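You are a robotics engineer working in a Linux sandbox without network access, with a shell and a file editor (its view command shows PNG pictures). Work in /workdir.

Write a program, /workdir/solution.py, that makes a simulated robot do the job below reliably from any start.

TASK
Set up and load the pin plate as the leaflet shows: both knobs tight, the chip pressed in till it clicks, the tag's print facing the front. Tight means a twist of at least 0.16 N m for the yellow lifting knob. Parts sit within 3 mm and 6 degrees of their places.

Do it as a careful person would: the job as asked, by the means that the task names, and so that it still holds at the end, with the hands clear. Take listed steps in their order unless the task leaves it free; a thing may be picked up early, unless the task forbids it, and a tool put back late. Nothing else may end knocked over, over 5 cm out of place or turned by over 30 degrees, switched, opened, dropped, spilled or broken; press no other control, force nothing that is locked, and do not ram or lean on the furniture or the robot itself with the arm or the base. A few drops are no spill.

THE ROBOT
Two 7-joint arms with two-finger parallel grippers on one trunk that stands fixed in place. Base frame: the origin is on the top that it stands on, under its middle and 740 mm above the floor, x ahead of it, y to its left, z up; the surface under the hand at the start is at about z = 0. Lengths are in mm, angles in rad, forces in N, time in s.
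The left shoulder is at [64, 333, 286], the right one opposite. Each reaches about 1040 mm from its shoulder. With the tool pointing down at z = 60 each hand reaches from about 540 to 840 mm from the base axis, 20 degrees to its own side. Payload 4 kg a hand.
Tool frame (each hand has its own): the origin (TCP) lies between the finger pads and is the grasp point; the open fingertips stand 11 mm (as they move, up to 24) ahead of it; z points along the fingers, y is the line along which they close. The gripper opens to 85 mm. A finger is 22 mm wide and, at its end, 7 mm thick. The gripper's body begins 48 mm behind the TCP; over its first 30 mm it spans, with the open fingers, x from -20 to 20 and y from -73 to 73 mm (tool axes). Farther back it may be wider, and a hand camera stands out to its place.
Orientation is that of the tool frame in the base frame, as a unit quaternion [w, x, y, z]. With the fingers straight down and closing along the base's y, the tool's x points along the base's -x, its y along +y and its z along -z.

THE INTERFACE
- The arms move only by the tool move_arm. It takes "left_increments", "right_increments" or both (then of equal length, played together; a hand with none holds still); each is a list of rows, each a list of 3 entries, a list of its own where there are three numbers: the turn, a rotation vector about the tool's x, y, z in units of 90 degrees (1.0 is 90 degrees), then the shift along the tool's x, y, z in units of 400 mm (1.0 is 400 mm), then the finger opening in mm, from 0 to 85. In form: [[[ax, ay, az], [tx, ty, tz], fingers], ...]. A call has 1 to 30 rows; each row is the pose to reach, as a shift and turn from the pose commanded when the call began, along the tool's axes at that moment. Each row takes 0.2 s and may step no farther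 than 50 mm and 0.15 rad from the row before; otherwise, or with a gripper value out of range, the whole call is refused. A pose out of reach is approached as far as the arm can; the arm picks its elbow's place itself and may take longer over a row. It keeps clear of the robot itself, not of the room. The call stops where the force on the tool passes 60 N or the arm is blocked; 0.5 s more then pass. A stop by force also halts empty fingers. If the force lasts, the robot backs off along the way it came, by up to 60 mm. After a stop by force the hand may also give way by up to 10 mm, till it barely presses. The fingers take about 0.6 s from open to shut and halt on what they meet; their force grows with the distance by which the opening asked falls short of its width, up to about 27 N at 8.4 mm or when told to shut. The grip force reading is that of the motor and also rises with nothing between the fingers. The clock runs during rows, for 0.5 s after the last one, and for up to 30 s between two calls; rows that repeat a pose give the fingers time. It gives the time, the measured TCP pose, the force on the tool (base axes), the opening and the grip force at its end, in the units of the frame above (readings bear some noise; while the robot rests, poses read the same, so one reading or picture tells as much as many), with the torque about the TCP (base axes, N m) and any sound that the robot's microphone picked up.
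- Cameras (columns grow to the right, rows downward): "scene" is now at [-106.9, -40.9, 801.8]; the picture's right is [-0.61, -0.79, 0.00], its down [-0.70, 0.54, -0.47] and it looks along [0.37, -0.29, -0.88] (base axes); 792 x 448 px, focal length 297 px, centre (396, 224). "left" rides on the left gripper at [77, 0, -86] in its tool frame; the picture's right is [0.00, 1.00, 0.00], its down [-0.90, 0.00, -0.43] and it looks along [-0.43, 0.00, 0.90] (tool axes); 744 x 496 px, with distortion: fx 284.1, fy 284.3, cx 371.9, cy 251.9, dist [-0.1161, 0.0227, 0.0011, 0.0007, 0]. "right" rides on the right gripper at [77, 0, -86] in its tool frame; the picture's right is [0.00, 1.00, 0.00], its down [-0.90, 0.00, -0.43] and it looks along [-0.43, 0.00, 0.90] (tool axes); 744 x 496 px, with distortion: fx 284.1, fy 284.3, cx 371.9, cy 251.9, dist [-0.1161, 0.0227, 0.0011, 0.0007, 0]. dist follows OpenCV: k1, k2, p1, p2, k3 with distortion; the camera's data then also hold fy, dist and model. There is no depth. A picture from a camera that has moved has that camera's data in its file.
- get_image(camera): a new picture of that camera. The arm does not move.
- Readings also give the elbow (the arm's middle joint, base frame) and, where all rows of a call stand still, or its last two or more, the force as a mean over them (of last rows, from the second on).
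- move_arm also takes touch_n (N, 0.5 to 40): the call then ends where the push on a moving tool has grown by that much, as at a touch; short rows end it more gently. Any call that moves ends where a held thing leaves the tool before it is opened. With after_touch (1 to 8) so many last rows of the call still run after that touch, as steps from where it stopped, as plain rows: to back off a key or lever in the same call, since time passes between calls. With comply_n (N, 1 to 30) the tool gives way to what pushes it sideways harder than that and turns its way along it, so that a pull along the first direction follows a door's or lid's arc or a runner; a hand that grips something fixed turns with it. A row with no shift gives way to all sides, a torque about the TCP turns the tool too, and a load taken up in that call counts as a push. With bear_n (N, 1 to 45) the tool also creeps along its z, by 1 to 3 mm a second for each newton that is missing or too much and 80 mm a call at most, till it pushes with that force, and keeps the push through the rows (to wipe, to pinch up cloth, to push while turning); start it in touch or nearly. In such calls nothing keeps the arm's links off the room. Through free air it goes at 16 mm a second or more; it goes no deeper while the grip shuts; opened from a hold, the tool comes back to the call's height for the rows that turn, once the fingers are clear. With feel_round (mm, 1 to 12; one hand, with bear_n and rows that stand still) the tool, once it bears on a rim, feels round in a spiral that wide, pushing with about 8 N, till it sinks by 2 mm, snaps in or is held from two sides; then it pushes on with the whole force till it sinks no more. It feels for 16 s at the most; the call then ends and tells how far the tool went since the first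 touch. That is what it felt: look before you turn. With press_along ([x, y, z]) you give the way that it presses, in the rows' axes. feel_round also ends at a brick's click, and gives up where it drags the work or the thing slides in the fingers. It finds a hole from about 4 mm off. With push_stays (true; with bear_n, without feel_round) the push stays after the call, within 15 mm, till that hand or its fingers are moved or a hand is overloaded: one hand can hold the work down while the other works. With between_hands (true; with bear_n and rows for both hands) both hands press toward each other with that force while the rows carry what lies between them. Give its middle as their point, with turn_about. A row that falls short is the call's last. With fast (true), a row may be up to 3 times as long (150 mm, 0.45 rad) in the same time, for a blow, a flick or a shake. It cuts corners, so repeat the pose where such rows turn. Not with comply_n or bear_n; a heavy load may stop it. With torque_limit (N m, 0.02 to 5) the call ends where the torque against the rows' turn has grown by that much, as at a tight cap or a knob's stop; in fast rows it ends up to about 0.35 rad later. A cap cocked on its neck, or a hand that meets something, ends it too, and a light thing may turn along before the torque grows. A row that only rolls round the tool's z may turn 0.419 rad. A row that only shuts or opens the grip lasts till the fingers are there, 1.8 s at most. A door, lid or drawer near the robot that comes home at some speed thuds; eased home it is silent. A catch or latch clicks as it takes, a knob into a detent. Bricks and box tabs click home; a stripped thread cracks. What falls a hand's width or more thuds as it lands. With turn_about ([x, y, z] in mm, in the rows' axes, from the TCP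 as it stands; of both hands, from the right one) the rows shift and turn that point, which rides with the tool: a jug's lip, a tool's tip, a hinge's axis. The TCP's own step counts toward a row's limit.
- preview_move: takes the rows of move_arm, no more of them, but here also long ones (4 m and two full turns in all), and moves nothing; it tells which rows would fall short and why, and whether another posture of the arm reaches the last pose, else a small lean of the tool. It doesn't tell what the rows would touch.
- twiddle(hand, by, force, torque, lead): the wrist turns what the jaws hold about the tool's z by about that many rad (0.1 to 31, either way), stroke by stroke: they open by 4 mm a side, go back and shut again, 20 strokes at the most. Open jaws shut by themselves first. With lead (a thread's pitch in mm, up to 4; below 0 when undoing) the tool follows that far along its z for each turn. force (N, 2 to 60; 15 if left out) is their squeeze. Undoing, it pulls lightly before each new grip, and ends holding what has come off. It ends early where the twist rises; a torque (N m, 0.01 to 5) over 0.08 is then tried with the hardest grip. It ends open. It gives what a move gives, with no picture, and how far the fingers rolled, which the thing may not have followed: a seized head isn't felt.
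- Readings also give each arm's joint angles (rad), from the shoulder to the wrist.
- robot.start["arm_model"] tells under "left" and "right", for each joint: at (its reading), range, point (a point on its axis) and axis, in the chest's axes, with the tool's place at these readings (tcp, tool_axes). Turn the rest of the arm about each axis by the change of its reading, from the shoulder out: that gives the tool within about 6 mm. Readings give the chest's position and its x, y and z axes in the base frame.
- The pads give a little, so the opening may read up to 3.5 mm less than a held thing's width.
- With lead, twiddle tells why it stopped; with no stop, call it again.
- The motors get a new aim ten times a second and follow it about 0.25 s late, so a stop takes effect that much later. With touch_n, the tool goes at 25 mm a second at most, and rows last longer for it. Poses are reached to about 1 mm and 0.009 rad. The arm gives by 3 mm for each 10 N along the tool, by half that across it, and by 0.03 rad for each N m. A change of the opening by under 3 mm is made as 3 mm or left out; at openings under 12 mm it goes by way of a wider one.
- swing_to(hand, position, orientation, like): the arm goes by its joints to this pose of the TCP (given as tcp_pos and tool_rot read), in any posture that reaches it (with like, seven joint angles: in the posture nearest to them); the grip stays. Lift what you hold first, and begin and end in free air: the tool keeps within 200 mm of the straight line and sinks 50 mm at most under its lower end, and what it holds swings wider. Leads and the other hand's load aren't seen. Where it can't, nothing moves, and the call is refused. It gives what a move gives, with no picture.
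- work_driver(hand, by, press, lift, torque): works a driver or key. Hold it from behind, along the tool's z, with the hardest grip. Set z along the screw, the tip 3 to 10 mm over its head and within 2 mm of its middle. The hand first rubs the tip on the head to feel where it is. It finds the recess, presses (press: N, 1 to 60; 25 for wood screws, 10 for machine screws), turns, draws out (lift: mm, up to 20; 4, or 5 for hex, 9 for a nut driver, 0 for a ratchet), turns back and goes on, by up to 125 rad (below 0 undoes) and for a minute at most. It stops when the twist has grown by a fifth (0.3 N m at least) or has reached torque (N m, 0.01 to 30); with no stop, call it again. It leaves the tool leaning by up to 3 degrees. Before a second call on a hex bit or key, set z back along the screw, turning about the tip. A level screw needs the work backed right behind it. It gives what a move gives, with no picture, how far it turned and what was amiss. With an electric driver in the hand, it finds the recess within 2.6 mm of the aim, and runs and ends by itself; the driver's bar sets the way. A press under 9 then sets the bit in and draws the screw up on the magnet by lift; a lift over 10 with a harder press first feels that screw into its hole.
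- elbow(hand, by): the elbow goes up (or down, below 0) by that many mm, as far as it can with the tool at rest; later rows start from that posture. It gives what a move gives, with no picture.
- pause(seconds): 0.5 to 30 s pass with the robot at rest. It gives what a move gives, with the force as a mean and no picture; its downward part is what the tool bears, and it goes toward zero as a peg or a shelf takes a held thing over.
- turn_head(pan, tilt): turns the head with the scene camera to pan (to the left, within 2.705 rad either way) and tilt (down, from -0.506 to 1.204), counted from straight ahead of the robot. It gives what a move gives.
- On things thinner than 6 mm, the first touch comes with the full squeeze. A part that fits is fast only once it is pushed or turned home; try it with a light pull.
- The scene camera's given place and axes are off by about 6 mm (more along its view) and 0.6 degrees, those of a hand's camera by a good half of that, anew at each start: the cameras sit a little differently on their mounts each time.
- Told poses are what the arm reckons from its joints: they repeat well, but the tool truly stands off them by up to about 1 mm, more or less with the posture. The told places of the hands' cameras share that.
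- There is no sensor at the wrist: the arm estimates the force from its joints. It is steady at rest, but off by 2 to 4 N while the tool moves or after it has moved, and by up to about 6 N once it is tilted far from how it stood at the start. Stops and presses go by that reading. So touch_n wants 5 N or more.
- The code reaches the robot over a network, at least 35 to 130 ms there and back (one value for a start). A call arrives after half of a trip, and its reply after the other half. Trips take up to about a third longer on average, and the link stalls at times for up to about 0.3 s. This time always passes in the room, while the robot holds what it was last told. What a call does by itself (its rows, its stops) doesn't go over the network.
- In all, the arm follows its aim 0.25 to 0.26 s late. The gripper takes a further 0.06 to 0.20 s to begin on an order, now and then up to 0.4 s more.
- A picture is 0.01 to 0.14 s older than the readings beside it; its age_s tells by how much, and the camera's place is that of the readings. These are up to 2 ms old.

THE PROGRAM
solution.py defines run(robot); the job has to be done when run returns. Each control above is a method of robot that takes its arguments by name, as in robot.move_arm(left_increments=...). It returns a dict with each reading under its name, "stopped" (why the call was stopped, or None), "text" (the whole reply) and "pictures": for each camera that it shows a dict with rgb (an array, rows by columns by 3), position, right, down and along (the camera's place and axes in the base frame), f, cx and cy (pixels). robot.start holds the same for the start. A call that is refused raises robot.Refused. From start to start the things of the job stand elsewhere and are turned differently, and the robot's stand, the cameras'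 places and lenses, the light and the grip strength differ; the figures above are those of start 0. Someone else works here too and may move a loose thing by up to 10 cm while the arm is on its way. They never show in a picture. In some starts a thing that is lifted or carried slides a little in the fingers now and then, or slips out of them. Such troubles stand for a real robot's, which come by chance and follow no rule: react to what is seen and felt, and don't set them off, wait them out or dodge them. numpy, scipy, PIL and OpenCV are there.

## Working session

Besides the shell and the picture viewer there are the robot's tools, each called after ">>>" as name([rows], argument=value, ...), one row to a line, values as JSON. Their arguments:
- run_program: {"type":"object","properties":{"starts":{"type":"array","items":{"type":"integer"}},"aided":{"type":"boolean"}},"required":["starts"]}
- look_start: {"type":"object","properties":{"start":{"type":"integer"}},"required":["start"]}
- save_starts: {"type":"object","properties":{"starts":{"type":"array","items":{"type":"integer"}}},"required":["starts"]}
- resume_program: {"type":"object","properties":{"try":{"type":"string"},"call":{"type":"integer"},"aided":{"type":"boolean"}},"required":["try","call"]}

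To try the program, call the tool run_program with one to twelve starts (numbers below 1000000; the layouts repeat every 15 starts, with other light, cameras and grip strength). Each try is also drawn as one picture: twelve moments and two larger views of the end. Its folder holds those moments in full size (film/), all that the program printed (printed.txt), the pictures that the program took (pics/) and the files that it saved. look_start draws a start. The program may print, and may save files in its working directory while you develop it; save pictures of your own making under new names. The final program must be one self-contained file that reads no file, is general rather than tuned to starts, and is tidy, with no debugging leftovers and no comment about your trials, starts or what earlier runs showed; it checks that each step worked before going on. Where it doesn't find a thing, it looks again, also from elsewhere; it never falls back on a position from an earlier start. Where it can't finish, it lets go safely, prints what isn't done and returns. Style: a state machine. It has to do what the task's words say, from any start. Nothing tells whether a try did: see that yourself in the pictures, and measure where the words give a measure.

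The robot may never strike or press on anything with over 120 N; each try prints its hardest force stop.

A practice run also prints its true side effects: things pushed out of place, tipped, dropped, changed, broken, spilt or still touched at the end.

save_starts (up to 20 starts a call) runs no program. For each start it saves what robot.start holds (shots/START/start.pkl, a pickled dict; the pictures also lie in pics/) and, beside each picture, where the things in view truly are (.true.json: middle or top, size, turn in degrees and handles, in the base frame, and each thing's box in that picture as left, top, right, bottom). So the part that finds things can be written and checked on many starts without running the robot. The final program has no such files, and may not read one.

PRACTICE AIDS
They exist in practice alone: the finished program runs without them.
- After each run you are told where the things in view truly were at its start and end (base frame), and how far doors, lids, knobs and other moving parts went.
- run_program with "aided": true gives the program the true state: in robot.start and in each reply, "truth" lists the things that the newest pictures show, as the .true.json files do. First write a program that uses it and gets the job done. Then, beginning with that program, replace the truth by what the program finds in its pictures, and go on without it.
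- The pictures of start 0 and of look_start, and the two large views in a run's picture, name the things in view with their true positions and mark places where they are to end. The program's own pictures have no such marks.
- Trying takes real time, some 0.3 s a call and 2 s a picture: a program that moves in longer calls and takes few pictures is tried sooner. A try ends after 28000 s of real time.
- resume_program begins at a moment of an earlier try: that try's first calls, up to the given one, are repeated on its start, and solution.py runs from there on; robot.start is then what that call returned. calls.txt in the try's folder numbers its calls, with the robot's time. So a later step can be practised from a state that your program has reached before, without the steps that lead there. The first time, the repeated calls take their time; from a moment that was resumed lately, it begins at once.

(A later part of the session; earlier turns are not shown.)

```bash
                cell.parts += [read_tag(part, views) if kind is TAG else part for part in found]
        return self.leave if all(goal.done for goal in self.goals) else self.choose

    def loose(self):
        return [part for part in self.cell.parts if not any(goal.part is part for goal in self.goals)]

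    def _taken(self, place):
        return any(part.kind is place.kind and overlap(place, part) for part in self.cell.parts)

    def _sighting(self, goal, views):
        """The part at a goal, anywhere from proud of it to home, and its agreement."""
        shifts = np.diag([1.2, 1.2, goal.proud / 2])
        return fit(goal.place.moved(goal.proud / 2 * UP), views, self.cell.plate, shifts)

    def _review(self, goal, views):
        """Notes whether the views show the goal filled."""
        part, score = self._sighting(goal, views)
        goal.part = None
        if score > (0.65 if goal.done else 1.0) * SEEN and not self._taken(goal.place):
            part = read_tag(part, views) if part.kind is TAG else part
            self.cell.parts.append(part)
            if norm(turn_of(part.frame.T @ goal.place.frame)) < 0.5:
                goal.part = part
        goal.done = goal.part is not None and (goal.done or not goal.proud)

    def choose(self):
        """Takes up a goal of the earliest step that is not done."""
        waiting = [goal for goal in self.goals if not goal.done]
        if not waiting:
            return self.survey
        self.transfers += 1
        if self.transfers > MOST_TRANSFERS:
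            return self.leave
        waiting = [goal for goal in waiting if goal.step == waiting[0].step]
        for goal in waiting:
            if goal.part:
                self.goal = goal
                return self.press if goal.place.kind is CHIP else self.tighten
        for plan in (self.cell.plan, self.cell.relay):
            for goal in waiting:
                parts = [part for part in self.loose() if part.kind is goal.place.kind]
                parts.sort(key=lambda part: norm(part.middle - goal.place.middle) - 1000 * (not part.upright))
                options = list(itertools.islice(filter(None, (plan(part, goal) for part in parts)), 3 if plan == self.cell.plan else 1))
                if options:
                    self.transfer = min(options, key=lambda transfer: transfer.cost - 3 * (not transfer.part.upright))
                    return self.fetch
        raise Setback(f"no {waiting[0].place.kind.name} is in sight and in reach")

    # ---- moving a part

    def fetch(self):
        """Closes in on the part with two looks, and grips it."""
        cell, transfer = self.cell, self.transfer
        hand, part, grasp = transfer.pick.hand, transfer.part, transfer.grasp
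        cell.arrive(transfer.pick, transfer.opening)
        views = [cell.picture(hand)]
        pos, axes = self._sight_part(views, 7)
        tips = carry(hand_balls(transfer.opening), pos, axes)[:, 2].min() - 4
        hover = max((part.balls()[:, 2] + part.balls()[:, 3]).max() + 3 - tips, 15)
        hand.move(pos + hover * UP, axes)
        views.append(cell.picture(hand))
        pos, axes = self._sight_part(views, 3)
        hand.move(pos + hover * UP, axes)
        if hand.touch(pos, force=10) and hand.pos[2] > pos[2] + 2:
            raise Setback(f"the fingers met something at the {part.kind.name}")
        hand.grip(0)
        self._check_grip()
        self.held = True
        return self.lift

    def _sight_part(self, views, reach):
        """Finds the part again near where it was, and gives the tool pose that grips it."""
        transfer, plate = self.transfer, self.cell.plate
        part, _ = fit_resting(transfer.part, views, plate, reach)
        if fit_resting(part, views[-1:], plate, 1)[1] < 0.9 * SEEN:
            raise Setback(f"the {part.kind.name} is not where it was")
        transfer.part.foot, transfer.part.frame = part.foot, part.frame
        pos, axes = transfer.grasp.poses(part)
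        nearest = np.einsum("nij,ij->n", axes, transfer.pick.axes).argmax()
        return pos[nearest], axes[nearest]

    def _check_grip(self):
        transfer = self.transfer
        if not -4 < transfer.pick.hand.opening - transfer.grasp.width < 2.5:
            raise Setback(f"the jaws do not hold the {transfer.part.kind.name} as they should")

    def lift(self):
        hand = self.transfer.pick.hand
        pos = hand.aim[0]
        hand.move(pos + 16 * UP, step=6)
        hand.move(pos + self.transfer.pick.rise * UP)
        self._check_grip()
        return self.carry

    def carry(self):
        transfer = self.transfer
        hand = transfer.place.hand
        self.cell.go(hand, transfer.place.above, np.r_[hand_balls(hand.opening), transfer.grasp.part.balls()], transfer.part)
        self._check_grip()
        return self.seat

    def seat(self):
        """Lowers the part till it bears, and feels for the hole if it stands on the rim."""
        transfer = self.transfer
        hand, goal = transfer.place.hand, transfer.goal
        aim = transfer.place.pos + self.cell.bias(hand, goal.place.middle) * (goal.step > 0)
        hand.heard = ""
        hand.move(aim + transfer.place.rise * UP, transfer.place.axes)
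        touched = hand.touch(aim - 8 * UP)
        depth = goal.ground - goal.place.foot[2]
        if goal.proud:
            if goal.place.kind is KNOB:
                return self.thread
        elif touched and depth > 5 and hand.pos[2] - aim[2] > 0.5 * depth:
            hand.bear_down(12, 2, feel_round=4)
            if hand.pos[2] - aim[2] > 0.8 * depth:
                raise Setback(f"the {goal.place.kind.name} does not go in")
        return self.release

    def thread(self):
        """Starts the knob on its stud, and tries it with a light pull."""
        hand = self.transfer.place.hand
        hand.roll(STROKE / 2, sink=PITCH / 4)
        hand.move(hand.aim[0] + 4 * UP, step=2)
        pull = -hand.force[2]
        hand.move(hand.aim[0] - 4 * UP, step=2)
        if pull < 6:
            raise Setback("the knob has not caught its thread")
        return self.release

    def release(self):
        """Lets go, and checks from above that the part stayed where it was put."""
        cell, transfer = self.cell, self.transfer
        hand, goal, part = transfer.place.hand, transfer.goal, transfer.part
        hand.grip(transfer.opening)
        self.held = False
        part.foot, part.frame = goal.entry.foot, goal.entry.frame
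        self._rise(hand, transfer.place)
        view = cell.anchor(cell.picture(hand))
        if goal.step:
            found, score = self._sighting(goal, [view])
        else:
            found, score = fit_resting(part, [view], cell.plate, 12)
            part.foot, part.frame = found.foot, found.frame
        if score < 0.8 * SEEN:
            raise Setback(f"the {part.kind.name} did not stay where it was put")
        if goal.step:
            goal.part, goal.done = part, not goal.proud or part.kind is CHIP and "snap" in hand.heard
            self.fruitless = 0
        return self.choose

    @staticmethod
    def _rise(hand, station):
        hand.move(hand.aim[0] + 20 * UP, step=10)
        hand.move(station.pos + station.rise * UP)

    # ---- making parts fast

    def press(self):
        """Presses the chip with the shut fingertips till it clicks. One that sinks
        to the pocket's floor without a click is upside down."""
        cell, goal = self.cell, self.goal
        station = cell.upright_station(goal.part, goal.place.head + fingertip(0) * UP, 0)
        hand = station.hand
        cell.arrive(station, 0)
        aim = station.pos + cell.bias(hand, goal.place.head)
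        hand.heard = ""
        hand.move(aim + station.rise * UP, station.axes)
        if not hand.touch(aim - 4 * UP, force=6):
            raise Setback("the chip is not in its pocket")
        for force in (15, 22, 30):
            if "snap" not in hand.heard:
                hand.bear_down(force, 7)
        home = hand.pos[2] < aim[2] + 2.5
        self._rise(hand, station)
        if "snap" in hand.heard:
            goal.part.foot, goal.done = goal.place.foot, True
        elif home:
            flipped = goal.place.moved(np.zeros(3), vec(0, np.pi, 0))
            goal.part.foot, goal.part.frame, goal.part = flipped.foot, flipped.frame, None
        else:
            goal.part = None
        return self.choose

    def tighten(self):
        """Runs the knob down stroke by stroke with a light grip, till it resists a firm one."""
        cell, goal = self.cell, self.goal
        opening = 2 * KNOB.radius + 12
        pos = vec(*goal.place.foot[:2], goal.ground + 3 + fingertip(2 * KNOB.radius))
        station = cell.upright_station(goal.part, pos, opening, STROKE)
        hand = station.hand
        cell.arrive(station, opening)
        aim = pos + cell.bias(hand, goal.place.head)
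        hand.move(aim + station.rise * UP, station.axes)
        if hand.touch(aim, force=10):
            raise Setback("the fingers met something at the knob")
        stroke = next((angle for angle in STROKE * vec(1, 0.75, 0.5, 0.25) if hand.can_roll(angle)), None)
        if stroke is None:
            raise Setback("the wrist cannot turn the knob")
        start, frame = hand.aim
        for count in range(int(2 * np.pi * (goal.proud / PITCH + 4) / stroke)):
            if self._resists(hand):
                goal.part.foot, goal.done = goal.place.foot, True
                break
            hand.grip(2 * KNOB.radius - 3)
            rest = stroke - turn_of(frame.T @ hand.aim[1])[2]
            hand.roll(rest, sink=PITCH * rest / (2 * np.pi))
            hand.grip(opening)
            # Each stroke starts at another part of the knob's lobes.
            hand.roll((count + 1) % 3 * np.pi / 12 - stroke, sink=hand.aim[0][2] - start[2])
        hand.grip(opening)
        self._rise(hand, station)
        if not goal.done:
            raise Setback("the knob does not get tight")
        return self.choose

    @staticmethod
    def _resists(hand):
        """Grips hard and turns by small steps: True if the twist stays over TIGHT for two of them."""
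        hand.grip(0)
        if abs(hand.opening - 2 * KNOB.radius) > 4:
            raise Setback("the jaws do not hold the knob")
        slack, twists = hand.twist, []
        for _ in range(5):
            hand.roll(0.02)
            twists.append(hand.twist - slack)
            if len(twists) > 1 and not TIGHT / 2 < min(twists[-2:]) < TIGHT:
                break
        return min(twists[-2:]) >= TIGHT

    # ---- when something has gone wrong, and at the end

    def recover(self):
        """Sets down what is still held, and gets both hands up and open."""
        cell, transfer = self.cell, self.transfer
        hand = transfer and transfer.pick.hand
        self.held = self.held and hand.opening > 2
        if self.held and self.fruitless < 4 and self.setbacks <= MOST_SETBACKS:
            hand.move(hand.aim[0] + max(transfer.place.pos[2] + transfer.place.rise - hand.pos[2], 0) * UP, step=10)
            frames = [transfer.goal.place.frame, transfer.part.frame]
            for halt in cell.halts(transfer.part, frames):
                places = cell.holding(hand, transfer.part, transfer.grasp, transfer.opening, halt.place)
                if places:
                    transfer.goal, transfer.place = halt, min(places, key=lambda place: place.cost_from(hand.joints))
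                    return self.carry
        if self.held:
            self.held = False
            hand.touch(hand.aim[0] - min(hand.pos[2], 110) * UP)
        for hand in cell.hands.values():
            low = cell.travel_height + 4 - (carry(hand_balls(hand.opening), hand.pos, hand.axes)[:, 2].min() - 4)
            if hand.asked < hand.opening - 1:
                hand.grip(hand.opening + 10)
            if low > 3:
                hand.move(hand.aim[0] + low * UP, step=10)
        return self.survey if self.setbacks <= MOST_SETBACKS and self.fruitless < 6 else self.leave

    def leave(self):
        for hand in self.cell.hands.values():
            self.cell.park(hand)
        return None


def run(robot):
    Job(robot).run()
E
cat > dev/fake.py <<'E'
T=pickle.load(open('/workdir/dev/truth.pkl','rb'))
KN={'nest pin':PIN,'green order tag':TAG,'blue data chip':CHIP,'yellow lifting knob':KNOB,'brass billet':BRASS,'aluminium billet':ALUMINIUM}
def true_parts(L):
    P=[]
    for o in L:
        k=KN.get(o['name'])
        if not k: continue
        c=np.array(o['centre'])
        if o['tilt'] in(0,180): P.append(Part(k,c-UP*k.length/2))
        else:
            ry=np.round((c[1]+130)/520)*520-130 if abs(c[1]+686)>3 else -750
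            f=about(2,np.sign(c[1]-ry)*np.pi/2)@about(1,np.pi/2);P.append(Part(k,c-f[:,2]*21,f))
    return P
def lean_of(ax): return np.degrees(np.arcsin(ax[2,0])),np.degrees(np.arctan2(ax[0,1],-ax[1,1]))
def show(t):
    if t is None: return 'NONE'
    return '%s %s%s->%s%s %s c%.1f open%.0f pick(l%.0f h%.0f) place(l%.0f h%.0f) foot%s'%(t.part.kind.name,t.part.middle[:2].round(),'' if t.part.upright else 'L' if abs(t.part.axis[2])<.5 else 'U',t.goal.place.middle[:2].round(),'' if t.goal.step else ' RELAY'+('' if t.goal.place.upright else ' lying'),t.pick.hand.side,t.cost,t.opening,*lean_of(t.pick.axes),*lean_of(t.place.axes),t.grasp.part.foot)
E
cat > dev/t26.py <<'E'
# offline dry run of the planning over a layout
exec(open('/workdir/dev/slib.py').read())
def dry(n):
    st=pickle.load(open('/workdir/shots/%d/start.pkl'%n,'rb'))
    J=Job(types.SimpleNamespace(start=st));c=J.cell
    pl,V=survey_views(n);c.plate=pl;c.bench=Bench(V,pl,[vec(0,0,0),vec(60,-330,0)]);c.look_around=lambda s:V
    def setq(h,q):
        p,a=h.arm.forward(q);c.readings[h.side+'_joint angles']=q;c.readings[h.side+'_tcp_pos']=p[7]
    for h in c.hands.values(): setq(h,c.parking[h.side]);h.swing=(lambda q,h=h:(setq(h,q),vias.append(1)));h.grip=lambda o:0
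    J.survey();print('layout',n,len(c.parts));flip=n in(0,12)
    while not all(g.done for g in J.goals):
        t0=time.time();vias=[];s=J.choose()
        if s==J.fetch:
            t=J.transfer;c.arrive(t.pick,t.opening);c.go(t.pick.hand,t.place.above,np.r_[hand_balls(t.grasp.width),t.grasp.part.balls()],t.part)
            print('  ',show(t),'swings',len(vias),'%.1fs'%(time.time()-t0),flush=True)
            t.part.foot,t.part.frame=t.goal.entry.foot,t.goal.entry.frame
            if t.goal.step: t.goal.part=t.part;t.goal.done=not t.goal.proud
        else:
            g=J.goal
            if s==J.press: stn=c.upright_station(g.part,g.place.head+24*UP,0)
            else: stn=c.upright_station(g.part,vec(*g.place.foot[:2],54),42,STROKE)
            c.arrive(stn,42);print('     ',s.__name__,stn.hand.side,'c%.1f'%stn.cost,stn.above)
            if s==J.press and flip:
                flip=False;f=g.place.moved(np.zeros(3),vec(0,np.pi,0));g.part.foot,g.part.frame,g.part=f.foot,f.frame,None
            else: g.done=True;g.part.foot=g.place.foot
for n in map(int,sys.argv[1:]):
    try: dry(n)
    except Setback as e: print('SETBACK',e)
E
export OPENBLAS_NUM_THREADS=1; (python3 dev/t26.py 0 > /tmp/a.txt 2>&1 &  python3 dev/t26.py 2 > /tmp/b.txt 2>&1; wait); cat /tmp/a.txt /tmp/b.txt
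```

```text
layout 0 20
   pin [ 215. -113.]->[ 132. -339.] right c5.1 open24 pick(l56 h-75) place(l56 h180) foot[-24.   0.  32.] swings 3 5.2s
   pin [ 215. -149.]->[ 166. -319.] left c2.6 open24 pick(l34 h180) place(l34 h-165) foot[-19.   0.  37.] swings 4 4.4s
   pin [ 287. -149.]->[ 166. -358.] left c3.3 open24 pick(l34 h180) place(l34 h-165) foot[-19.   0.  37.] swings 3 4.3s
   pin [ 286. -633.]->[ 140. -418.] right c3.2 open24 pick(l45 h-150) place(l45 h165) foot[-22.   0.  35.] swings 4 3.0s
   pin [ 250. -633.]->[ 140. -467.] right c2.2 open24 pick(l45 h-150) place(l45 h180) foot[-22.   0.  35.] swings 3 3.1s
   pin [ 250. -669.]->[ 183. -443.] right c1.8 open24 pick(l22 h180) place(l22 h150) foot[-14.   0.  39.] swings 2 3.1s
   pin [ 287. -113.]->[ 232. -314.] left c0.8 open24 pick(l0 h165) place(l0 h150) foot[ 0.  0. 39.] swings 3 4.9s
   pin [ 251. -149.]->[ 232. -364.] left c1.5 open24 pick(l11 h-120) place(l11 h-105) foot[-7.  0. 40.] swings 2 4.4s
   pin [ 286. -669.]->[ 224. -443.] right c1.7 open24 pick(l-11 h-60) place(l-11 h-30) foot[ 7.  0. 40.] swings 3 3.4s
   pin [ 251. -113.]->[ 275. -339.] left c1.2 open24 pick(l11 h180) place(l11 h-135) foot[-7.  0. 40.] swings 3 3.8s
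   pin [ 214. -669.]->[ 258. -423.] right c1.8 open24 pick(l-11 h-60) place(l-11 h-15) foot[ 7.  0. 40.] swings 3 2.2s
   pin [ 214. -633.]->[ 258. -462.] right c1.4 open24 pick(l-11 h-45) place(l-11 h-60) foot[ 7.  0. 40.] swings 2 1.2s
   knob [  31. -159.]->[ 201. -261.] left c2.0 open41 pick(l0 h180) place(l0 h-0) foot[ 0.  0. 27.] swings 4 0.7s
      tighten left c0.1 [ 1.5   0.9   0.35  1.16 -0.3   1.13 -2.72]
   chip [ 106. -134.]->[ 267. -263.] left c0.7 open36 pick(l0 h60) place(l0 h75) foot[-2.  0. 35.] swings 2 2.3s
      press left c0.0 [ 1.23  0.93 -0.    1.04  0.    1.17 -2.54]
   knob [  51. -654.]->[ 201. -521.] right c2.2 open41 pick(l0 h-75) place(l0 h-15) foot[ 0.  0. 27.] swings 4 0.9s
      tighten right c1.0 [-1.83  0.54 -1.2   2.43  0.84  0.69  0.76]
   chip [ 267. -263.]U->[ 354. -428.] RELAY lying left c4.5 open36 pick(l56 h-150) place(l-34 h90) foot[-2.  0. 20.] swings 3 2.5s
   chip [ 354. -428.]L->[ 267. -263.] right c3.4 open36 pick(l-34 h-90) place(l56 h-105) foot[-19.   0.  31.] swings 4 0.9s
      press left c0.0 [ 1.23  0.93 -0.    1.04  0.    1.17  2.69]
SETBACK no tag is in sight and in reach
layout 2 20
   pin [ 214. -111.]->[ 131. -337.] right c5.3 open24 pick(l56 h-75) place(l56 h180) foot[-24.   0.  32.] swings 3 5.4s
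   pin [ 214. -147.]->[ 165. -317.] left c2.6 open24 pick(l-11 h-165) place(l-11 h-0) foot[ 7.  0. 40.] swings 4 4.4s
   pin [ 250. -147.]->[ 165. -357.] left c2.5 open24 pick(l-11 h45) place(l-11 h30) foot[ 7.  0. 40.] swings 2 4.5s
   pin [ 284. -631.]->[ 139. -416.] right c3.2 open24 pick(l45 h-135) place(l45 h165) foot[-22.   0.  35.] swings 4 3.2s
   pin [ 212. -667.]->[ 139. -466.] right c2.2 open24 pick(l22 h180) place(l22 h135) foot[-14.   0.  39.] swings 2 3.3s
   pin [ 284. -667.]->[ 182. -441.] right c1.8 open24 pick(l34 h-165) place(l34 h150) foot[-19.   0.  37.] swings 3 3.5s
   pin [ 250. -111.]->[ 231. -312.] left c0.9 open24 pick(l0 h150) place(l0 h135) foot[ 0.  0. 39.] swings 3 5.4s
   pin [ 286. -147.]->[ 231. -362.] left c1.5 open24 pick(l11 h-120) place(l11 h-105) foot[-7.  0. 40.] swings 2 4.7s
   pin [ 248. -631.]->[ 222. -441.] right c1.7 open24 pick(l-11 h-75) place(l-11 h-45) foot[ 7.  0. 40.] swings 3 4.2s
   pin [ 286. -111.]->[ 274. -337.] left c1.1 open24 pick(l11 h-165) place(l11 h-135) foot[-7.  0. 40.] swings 3 3.1s
   pin [ 248. -667.]->[ 256. -422.] right c1.6 open24 pick(l-11 h-60) place(l-11 h-15) foot[ 7.  0. 40.] swings 3 1.3s
   pin [ 205. -592.]L->[ 356. -324.] RELAY lying right c3.2 open24 pick(l-22 h-85) place(l-22 h90) foot[30.  0. 11.] swings 3 2.7s
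   pin [ 356. -324.]L->[ 256. -461.] right c3.2 open24 pick(l45 h90) place(l-45 h-45) foot[14.  0. 43.] swings 5 0.5s
   knob [  42. -197.]->[ 199. -259.] left c2.5 open41 pick(l0 h150) place(l0 h-0) foot[ 0.  0. 27.] swings 5 0.8s
      tighten left c0.1 [ 1.5   0.9   0.35  1.17 -0.3   1.13 -2.72]
   chip [ 167. -125.]->[ 265. -261.] left c0.7 open36 pick(l0 h75) place(l0 h75) foot[-2.  0. 35.] swings 2 2.3s
      press left c0.0 [ 1.23  0.93 -0.    1.05  0.    1.16 -2.54]
   knob [  68. -675.]->[ 199. -519.] right c2.4 open41 pick(l0 h-75) place(l0 h-0) foot[ 0.  0. 27.] swings 4 0.9s
SETBACK neither hand can get at the knob
```

```bash
cd /workdir && wc -l src/*.py && cat src/00_head.py src/05_job.py src/10_arm.py
```

```text
   72 src/00_head.py
  165 src/05_job.py
  150 src/10_arm.py
  106 src/20_plan.py
   46 src/25_grasp.py
  130 src/30_hand.py
   88 src/40_view.py
  101 src/42_plate.py
  166 src/44_parts.py
   65 src/46_bench.py
  250 src/50_cell.py
  327 src/60_job.py
 1666 total
"""Sets up and loads the pin plate as the leaflet shows.

Order of work: twelve pins; tag, chip and both knobs; four billets.
Units are mm, rad, N and s, in the base frame unless a name says otherwise.
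"""
import itertools
from dataclasses import dataclass, field
from functools import cached_property

import cv2
import numpy as np
from scipy.ndimage import label, map_coordinates
from scipy.optimize import least_squares
from scipy.spatial.transform import Rotation

SIDES = ("right", "left")
UP = np.array([0.0, 0.0, 1.0])


class Setback(Exception):
    """A step did not work out; the state machine looks again and retries."""


# ---------------------------------------------------------------- geometry

def vec(*values):
    return np.array(values, float)


def norm(v):
    return np.linalg.norm(v, axis=-1)


def unit(v):
    return v / np.maximum(norm(v), 1e-9)[..., None]


def wrap(angle):
    return (angle + np.pi) % (2 * np.pi) - np.pi


def turn(rotvec):
    return Rotation.from_rotvec(rotvec).as_matrix()


def turn_of(matrix):
    return Rotation.from_matrix(matrix).as_rotvec()


def about(axis, angle):
    """Rotation matrices about the y (1) or z (2) axis, for an array of angles."""
    angle = np.asarray(angle, float)
    i, j = (axis + 1) % 3, (axis + 2) % 3
    m = np.zeros(angle.shape + (3, 3))
    m[..., axis, axis] = 1
    m[..., i, i] = m[..., j, j] = np.cos(angle)
    m[..., j, i] = np.sin(angle)
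    m[..., i, j] = -np.sin(angle)
    return m


def level(angle):
    """The level unit vector with this compass angle."""
    return np.stack([np.cos(angle), np.sin(angle), np.zeros_like(angle)], -1)


def tool_axes(heading, lean):
    """A tool with level jaws. Its camera stands out toward `heading`, and its
    fingers point that way by `lean` from straight down."""
    return about(2, heading) @ about(1, -np.asarray(lean)) @ np.diag([1.0, -1.0, -1.0])


# ------------------------------------------------- the job, from the leaflet

@dataclass(frozen=True)
class Kind:
    """A kind of part. Its profile lists (height, radius) from foot to head; the tag's radius
    is half its thickness. The fingers take it between the two heights of `body`."""
    name: str
    profile: tuple
    body: tuple

    @property
    def radius(self):
        return max(radius for _, radius in self.profile)

    @property
    def length(self):
        return self.profile[-1][0]


PIN = Kind("pin", ((0, 4.0), (12, 4.0), (12, 6.0), (36, 6.0), (42, 3.0)), (12, 36))
TAG = Kind("tag", ((0, 1.5), (48, 1.5)), (0, 48))
CHIP = Kind("chip", ((0, 12.0), (20, 12.0)), (0, 20))
KNOB = Kind("knob", ((0, 8.0), (8, 8.0), (8, 14.6), (30, 14.6)), (8, 30))
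BRASS = Kind("brass billet", ((0, 16.0), (60, 16.0)), (0, 60))
ALUMINIUM = Kind("aluminium billet", ((0, 22.0), (60, 22.0)), (0, 60))
BILLETS = (BRASS, ALUMINIUM)

PIN_SHANK = 12.0
TAG_WIDTH = 50.0

WORK_AREA = vec(-150, -960), vec(430, 200)

# The plate's frame has its origin under the plate's middle and x toward the word FRONT.
PLATE_HALF, PLATE_TOP = vec(95, 160), 20.0
RACK_HALF, RACK_TOP = vec(75, 34), 16.0
RACKS = (vec(30, -260), vec(30, 260))
RACK_HOLES = [rack + vec(x, y) for rack in RACKS for x in (-16, 20, 56) for y in (-18, 18)]
RACK_SLOT, RACK_SLOT_FLOOR = vec(-30, -260), 3.0
HOLE_RADIUS = 4.2
STUDS, STUD_TOP = (vec(0, -130), vec(0, 130)), 28.0
POCKET, POCKET_FLOOR = vec(66, 128), 12.5
SLOT, SLOT_FLOOR = vec(-68, -122), 7.0
NESTS = ((vec(-46, 52), BRASS), (vec(-46, -52), ALUMINIUM), (vec(46, 52), ALUMINIUM), (vec(46, -52), BRASS))


def nest_holes(middle, billet):
    """The three holes whose pins hold this kind of billet."""
    first = np.pi if billet is BRASS else 0.0
    reach = billet.radius + PIN.radius + 0.7
    return [middle + reach * level(first + k * 2 * np.pi / 3)[:2] for k in range(3)]


PLATE_HOLES = np.array([(*hole, PLATE_TOP) for middle, _ in NESTS for kind in BILLETS for hole in nest_holes(middle, kind)])


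@dataclass
class Plate:
    """Where the plate is, with the racks that are bolted down beside it."""
    origin: np.ndarray
    yaw: float

    def at(self, local, z):
        local = np.asarray(local, float)
        flat = local @ about(2, self.yaw)[:2, :2].T
        return self.origin + np.concatenate([flat, np.broadcast_to(z, local.shape[:-1])[..., None]], -1)

    def local(self, point):
        return (np.asarray(point)[..., :2] - self.origin[:2]) @ about(2, self.yaw)[:2, :2]

    def floor(self, point):
        """The height of whatever fixed surface is under a point."""
        local = self.local(point)
        z = np.where((np.abs(local) < PLATE_HALF).all(-1), PLATE_TOP, 0.0)
        for rack in RACKS:
            z = np.where((np.abs(local - rack) < RACK_HALF).all(-1), RACK_TOP, z)
        return z + self.origin[2]


@dataclass(eq=False)
class Part:
    """A part: the middle of its foot, and its axes. Its z runs from foot to head; a tag's x is out of its print."""
    kind: Kind
    foot: np.ndarray
    frame: np.ndarray = field(default_factory=lambda: np.eye(3))

    @property
    def axis(self):
        return self.frame[:, 2]

    @property
    def middle(self):
        return self.foot + self.axis * self.kind.length / 2

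    @property
    def head(self):
        return self.foot + self.axis * self.kind.length

    @property
    def upright(self):
        return self.axis[2] > 0.9

    def moved(self, shift, spin=np.zeros(3)):
        """The part shifted, and turned about its middle."""
        frame = turn(spin) @ self.frame
        return Part(self.kind, self.middle + shift - frame[:, 2] * self.kind.length / 2, frame)

    def contains(self, points, margin=0.0):
        x, y, z = np.moveaxis((points - self.foot) @ self.frame, -1, 0)
        radius = np.interp(z, *zip(*self.kind.profile)) + margin
        within = (np.abs(x) < radius) & (np.abs(y) < TAG_WIDTH / 2 + margin) if self.kind is TAG else np.hypot(x, y) < radius
        return within & (z > -margin) & (z < self.kind.length + margin)

    def balls(self):
        """Balls (x, y, z, radius) that cover it."""
        kind = self.kind
        across, radius = ((-20, -10, 0, 10, 20), 7.0) if kind is TAG else ((0,), 1.15 * kind.radius)
        heights = np.linspace(0.55 * radius, kind.length - 0.55 * radius, int(kind.length / radius) + 1)
        return np.array([(*(self.foot + self.frame @ vec(0, y, z)), radius) for y in across for z in heights])

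    def block(self, obstacles):
        kind = self.kind
        if kind is TAG:
            obstacles.box(self.middle, (2, TAG_WIDTH / 2, kind.length / 2), self.frame)
        elif self.upright:
            obstacles.post(self.middle, kind.radius, self.head[2])
        else:
            obstacles.box(self.middle, (kind.radius, kind.radius, kind.length / 2), self.frame)


@dataclass(eq=False)
class Goal:
    """A place for a part. The fingertips stay above `ground` there. A part that has yet to be
    pressed or screwed home stands `proud` of its place. Step 0 is only a halt on the way."""
    step: int
    place: Part
    ground: float
    proud: float = 0.0
    part: Part = None
    done: bool = False

    @property
    def entry(self):
        return self.place.moved(self.proud * UP)


def standing(kind, plate, local, z):
    return Part(kind, plate.at(local, z), about(2, plate.yaw))


def leaflet_goals(plate):
    top, pin_foot = plate.origin[2] + PLATE_TOP, PLATE_TOP - PIN_SHANK
    goals = [Goal(1, standing(PIN, plate, hole, pin_foot), top) for nest in NESTS for hole in nest_holes(*nest)]
    goals += [Goal(2, standing(TAG, plate, SLOT, SLOT_FLOOR), top)]
    goals += [Goal(2, standing(CHIP, plate, POCKET, POCKET_FLOOR), top, 6.0)]
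    goals += [Goal(2, standing(KNOB, plate, stud, PLATE_TOP), top + 8, STUD_TOP - PLATE_TOP) for stud in STUDS]
    goals += [Goal(3, standing(kind, plate, middle, PLATE_TOP), top - PIN_SHANK + PIN.length) for middle, kind in NESTS]
    return goals


def rack_places(plate):
    top = plate.origin[2] + RACK_TOP
    places = [Goal(0, standing(PIN, plate, hole, RACK_TOP - PIN_SHANK), top) for hole in RACK_HOLES]
    return places + [Goal(0, standing(TAG, plate, RACK_SLOT, RACK_SLOT_FLOOR), top)]


# -------------------------------------------------------------- kinematics

class Arm:
    """Forward and inverse kinematics of one arm, for arrays of postures."""

    AXES = (2, 1, 2, 1, 2, 1, 2)
    FLANGE = np.diag([-1.0, -1.0, 1.0])

    def __init__(self, start, side):
        model = start["arm_model"][side]
        points = np.array(model["point"] + [model["tcp"]], float)
        axes = unit(np.array(model["axis"], float))
        for i, angle in enumerate(model["at"]):
            back = turn(-axes[i] * angle)
            points[i + 1:] = (points[i + 1:] - points[i]) @ back.T + points[i]
            axes[i + 1:] = axes[i + 1:] @ back.T
        points += start["chest position"]
        self.sign = np.round(axes[:, 1] + axes[:, 2])
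        self.limits = np.array(model["range"], float)
        self.root = points[0]
        self.links = np.diff(points, axis=0)
        self.shoulder = vec(*points[0, :2], points[1, 2])
        self.upper, self.fore, self.hand = np.diff(points[[1, 3, 5, 7], 2])

    def forward(self, q):
        """The seven joints' places and the TCP (..., 8, 3), and the tool's axes."""
        angles = np.asarray(q) * self.sign
        frame = np.eye(3)
        points = [np.broadcast_to(self.root, angles.shape[:-1] + (3,))]
        for i, axis in enumerate(self.AXES):
            frame = frame @ about(axis, angles[..., i])
            points.append(points[-1] + frame @ self.links[i])
        return np.stack(points, -2), frame @ self.FLANGE

    @staticmethod
    def _zyz(m, flip):
        return (np.arctan2(flip * m[..., 1, 2], flip * m[..., 0, 2]),
                flip * np.arccos(np.clip(m[..., 2, 2], -1, 1)),
                np.arctan2(flip * m[..., 2, 1], -flip * m[..., 2, 0]))

    def inverse(self, pos, axes, style):
        """Postures for tool poses, and whether each reaches its pose. A style
        is (swivel of the elbow, sign of joint 2, sign of joint 6)."""
        swivel, shoulder_flip, wrist_flip = np.moveaxis(np.asarray(style), -1, 0)
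        wrist = pos - self.hand * axes[..., 2]
        aim = wrist
        for _ in range(3):
            ahead, span = unit(aim - self.shoulder), norm(aim - self.shoulder)
            cosine = (span ** 2 - self.upper ** 2 - self.fore ** 2) / (2 * self.upper * self.fore)
            bend = np.arccos(np.clip(cosine, -1, 1))
            rise = np.arctan2(self.fore * np.sin(bend), self.upper + self.fore * np.cos(bend))
            across = unit(np.cross(UP, ahead))
            over = np.cross(ahead, across)
            c, s = np.cos(swivel)[..., None], np.sin(swivel)[..., None]
            y = c * across - s * over
            z = np.cos(rise)[..., None] * ahead + np.sin(rise)[..., None] * (c * over + s * across)
            upper = np.stack([np.cross(y, z), y, z], -1)
            rest = np.swapaxes(upper @ about(1, bend), -1, -2) @ axes @ self.FLANGE
            q = np.stack(self._zyz(upper, shoulder_flip) + (bend,) + self._zyz(rest, wrist_flip), -1)
            q = q * self.sign
            miss = pos - self.forward(q)[0][..., 7, :]
            aim = aim + miss
        return q, norm(miss) < 2.0

    def rolled(self, q, angle):
        """Postures with the tool rolled about its own z."""
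        return q + np.eye(7)[6] * self.sign[6] * angle

    def slack(self, q):
        """How far each joint is from its nearer end."""
        return np.minimum(q - self.limits[:, 0], self.limits[:, 1] - q)

    def balls(self, q):
        """Balls that cover the moving links: (..., n, 3) middles, and their radii."""
        p = self.forward(q)[0]
        spans = ((1, 3, (0.3, 0.45, 0.6, 0.75, 0.9, 1.0), 56), (3, 5, (0.2, 0.4, 0.6, 0.8, 1.0), 50),
                 (5, 6, (0.25, 0.5, 0.75), 42))
        middles = [p[..., a, :] * (1 - t) + p[..., b, :] * t for a, b, ts, _ in spans for t in ts]
        return np.stack(middles, -2), np.array([r for _, _, ts, r in spans for _ in ts], float)


def fingertip(opening):
    """How far the fingertips stand ahead of the TCP at an opening."""
    link = 57.0
    return 24.0 - link + np.sqrt(link ** 2 - max(opening / 2 - 6.0, 0.0) ** 2)


def hand_balls(opening):
    """Balls (x, y, z, radius) that cover the gripper and its cameras, in the tool frame."""
    tip, half = fingertip(opening), opening / 2
    knee = vec(53 + 0.12 * opening, -68 - 0.28 * opening)
    balls = []
    for s in (-1, 1):
        balls += [(x, s * (half + 3.5), tip - back, 3.9) for x in (-7.7, 7.7) for back in (3.3, 12, 21, 30)]
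        balls += [(0, s * (half + 8), tip - back, 6.5) for back in (12, 23, 34)]
        for x in (-9, 9):
            balls += [(x, s * (half + out), tip - 46, 10) for out in (8, 22)]
            for t in (0.5, 1.0):
                y, z = vec(half + 24, tip - 50) * (1 - t) + knee * t
                balls.append((x, s * y, z, 12))
        balls += [(0, s * 12, -68, 20), (0, s * 22, -92, 23), (83, s * 8, -103, 22), (62, s * 26, -160, 25)]
    balls += [(0, 0, z, 39) for z in (-132, -165)] + [(55, 0, -120, 14)]
    return np.array(balls, float)


def carry(balls, pos, axes):
    """The middles of tool-frame balls at tool poses: (..., n, 3)."""
    return pos[..., None, :] + balls[:, :3] @ np.swapaxes(axes, -1, -2)


class Obstacles:
    """Upright cylinders, boxes and capsules that the arm has to stay out of."""

    def __init__(self):
        self.posts, self.boxes, self.capsules = [], [], []

    def post(self, place, radius, top):
        self.posts.append((place[0], place[1], radius, top))

    def box(self, middle, half, axes):
        self.boxes.append((np.asarray(middle, float), np.asarray(half, float), axes))

    def capsule(self, a, b, radius):
        self.capsules.append((np.asarray(a, float), np.asarray(b, float), radius))

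    def gap(self, middles, radii):
        """The least distance from each set of balls (..., n, 3) to anything."""
        gap = np.full(middles.shape[:-1], 1e3)
        if self.posts:
            posts = np.array(self.posts)
            low = middles[..., 2] - radii < posts[:, 3].max() + 30
            p = middles[low][:, None, :]
            out = np.hypot(p[..., 0] - posts[:, 0], p[..., 1] - posts[:, 1]) - posts[:, 2]
            over = p[..., 2] - posts[:, 3]
            d = np.hypot(np.maximum(out, 0), np.maximum(over, 0)) + np.minimum(np.maximum(out, over), 0)
            gap[low] = np.minimum(gap[low], d.min(-1))
        for middle, half, axes in self.boxes:
            out = np.abs((middles - middle) @ axes) - half
            gap = np.minimum(gap, norm(np.maximum(out, 0)) + np.minimum(out.max(-1), 0))
        for a, b, radius in self.capsules:
            gap = np.minimum(gap, segment_gap(middles, a, b) - radius)
        return (gap - radii).min(-1)


def segment_gap(points, a, b):
    """Distance from points to the segment a-b."""
    t = np.clip(((points - a) * (b - a)).sum(-1) / np.maximum(((b - a) ** 2).sum(-1), 1e-9), 0, 1)
    return norm(points - a - t[..., None] * (b - a))
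```

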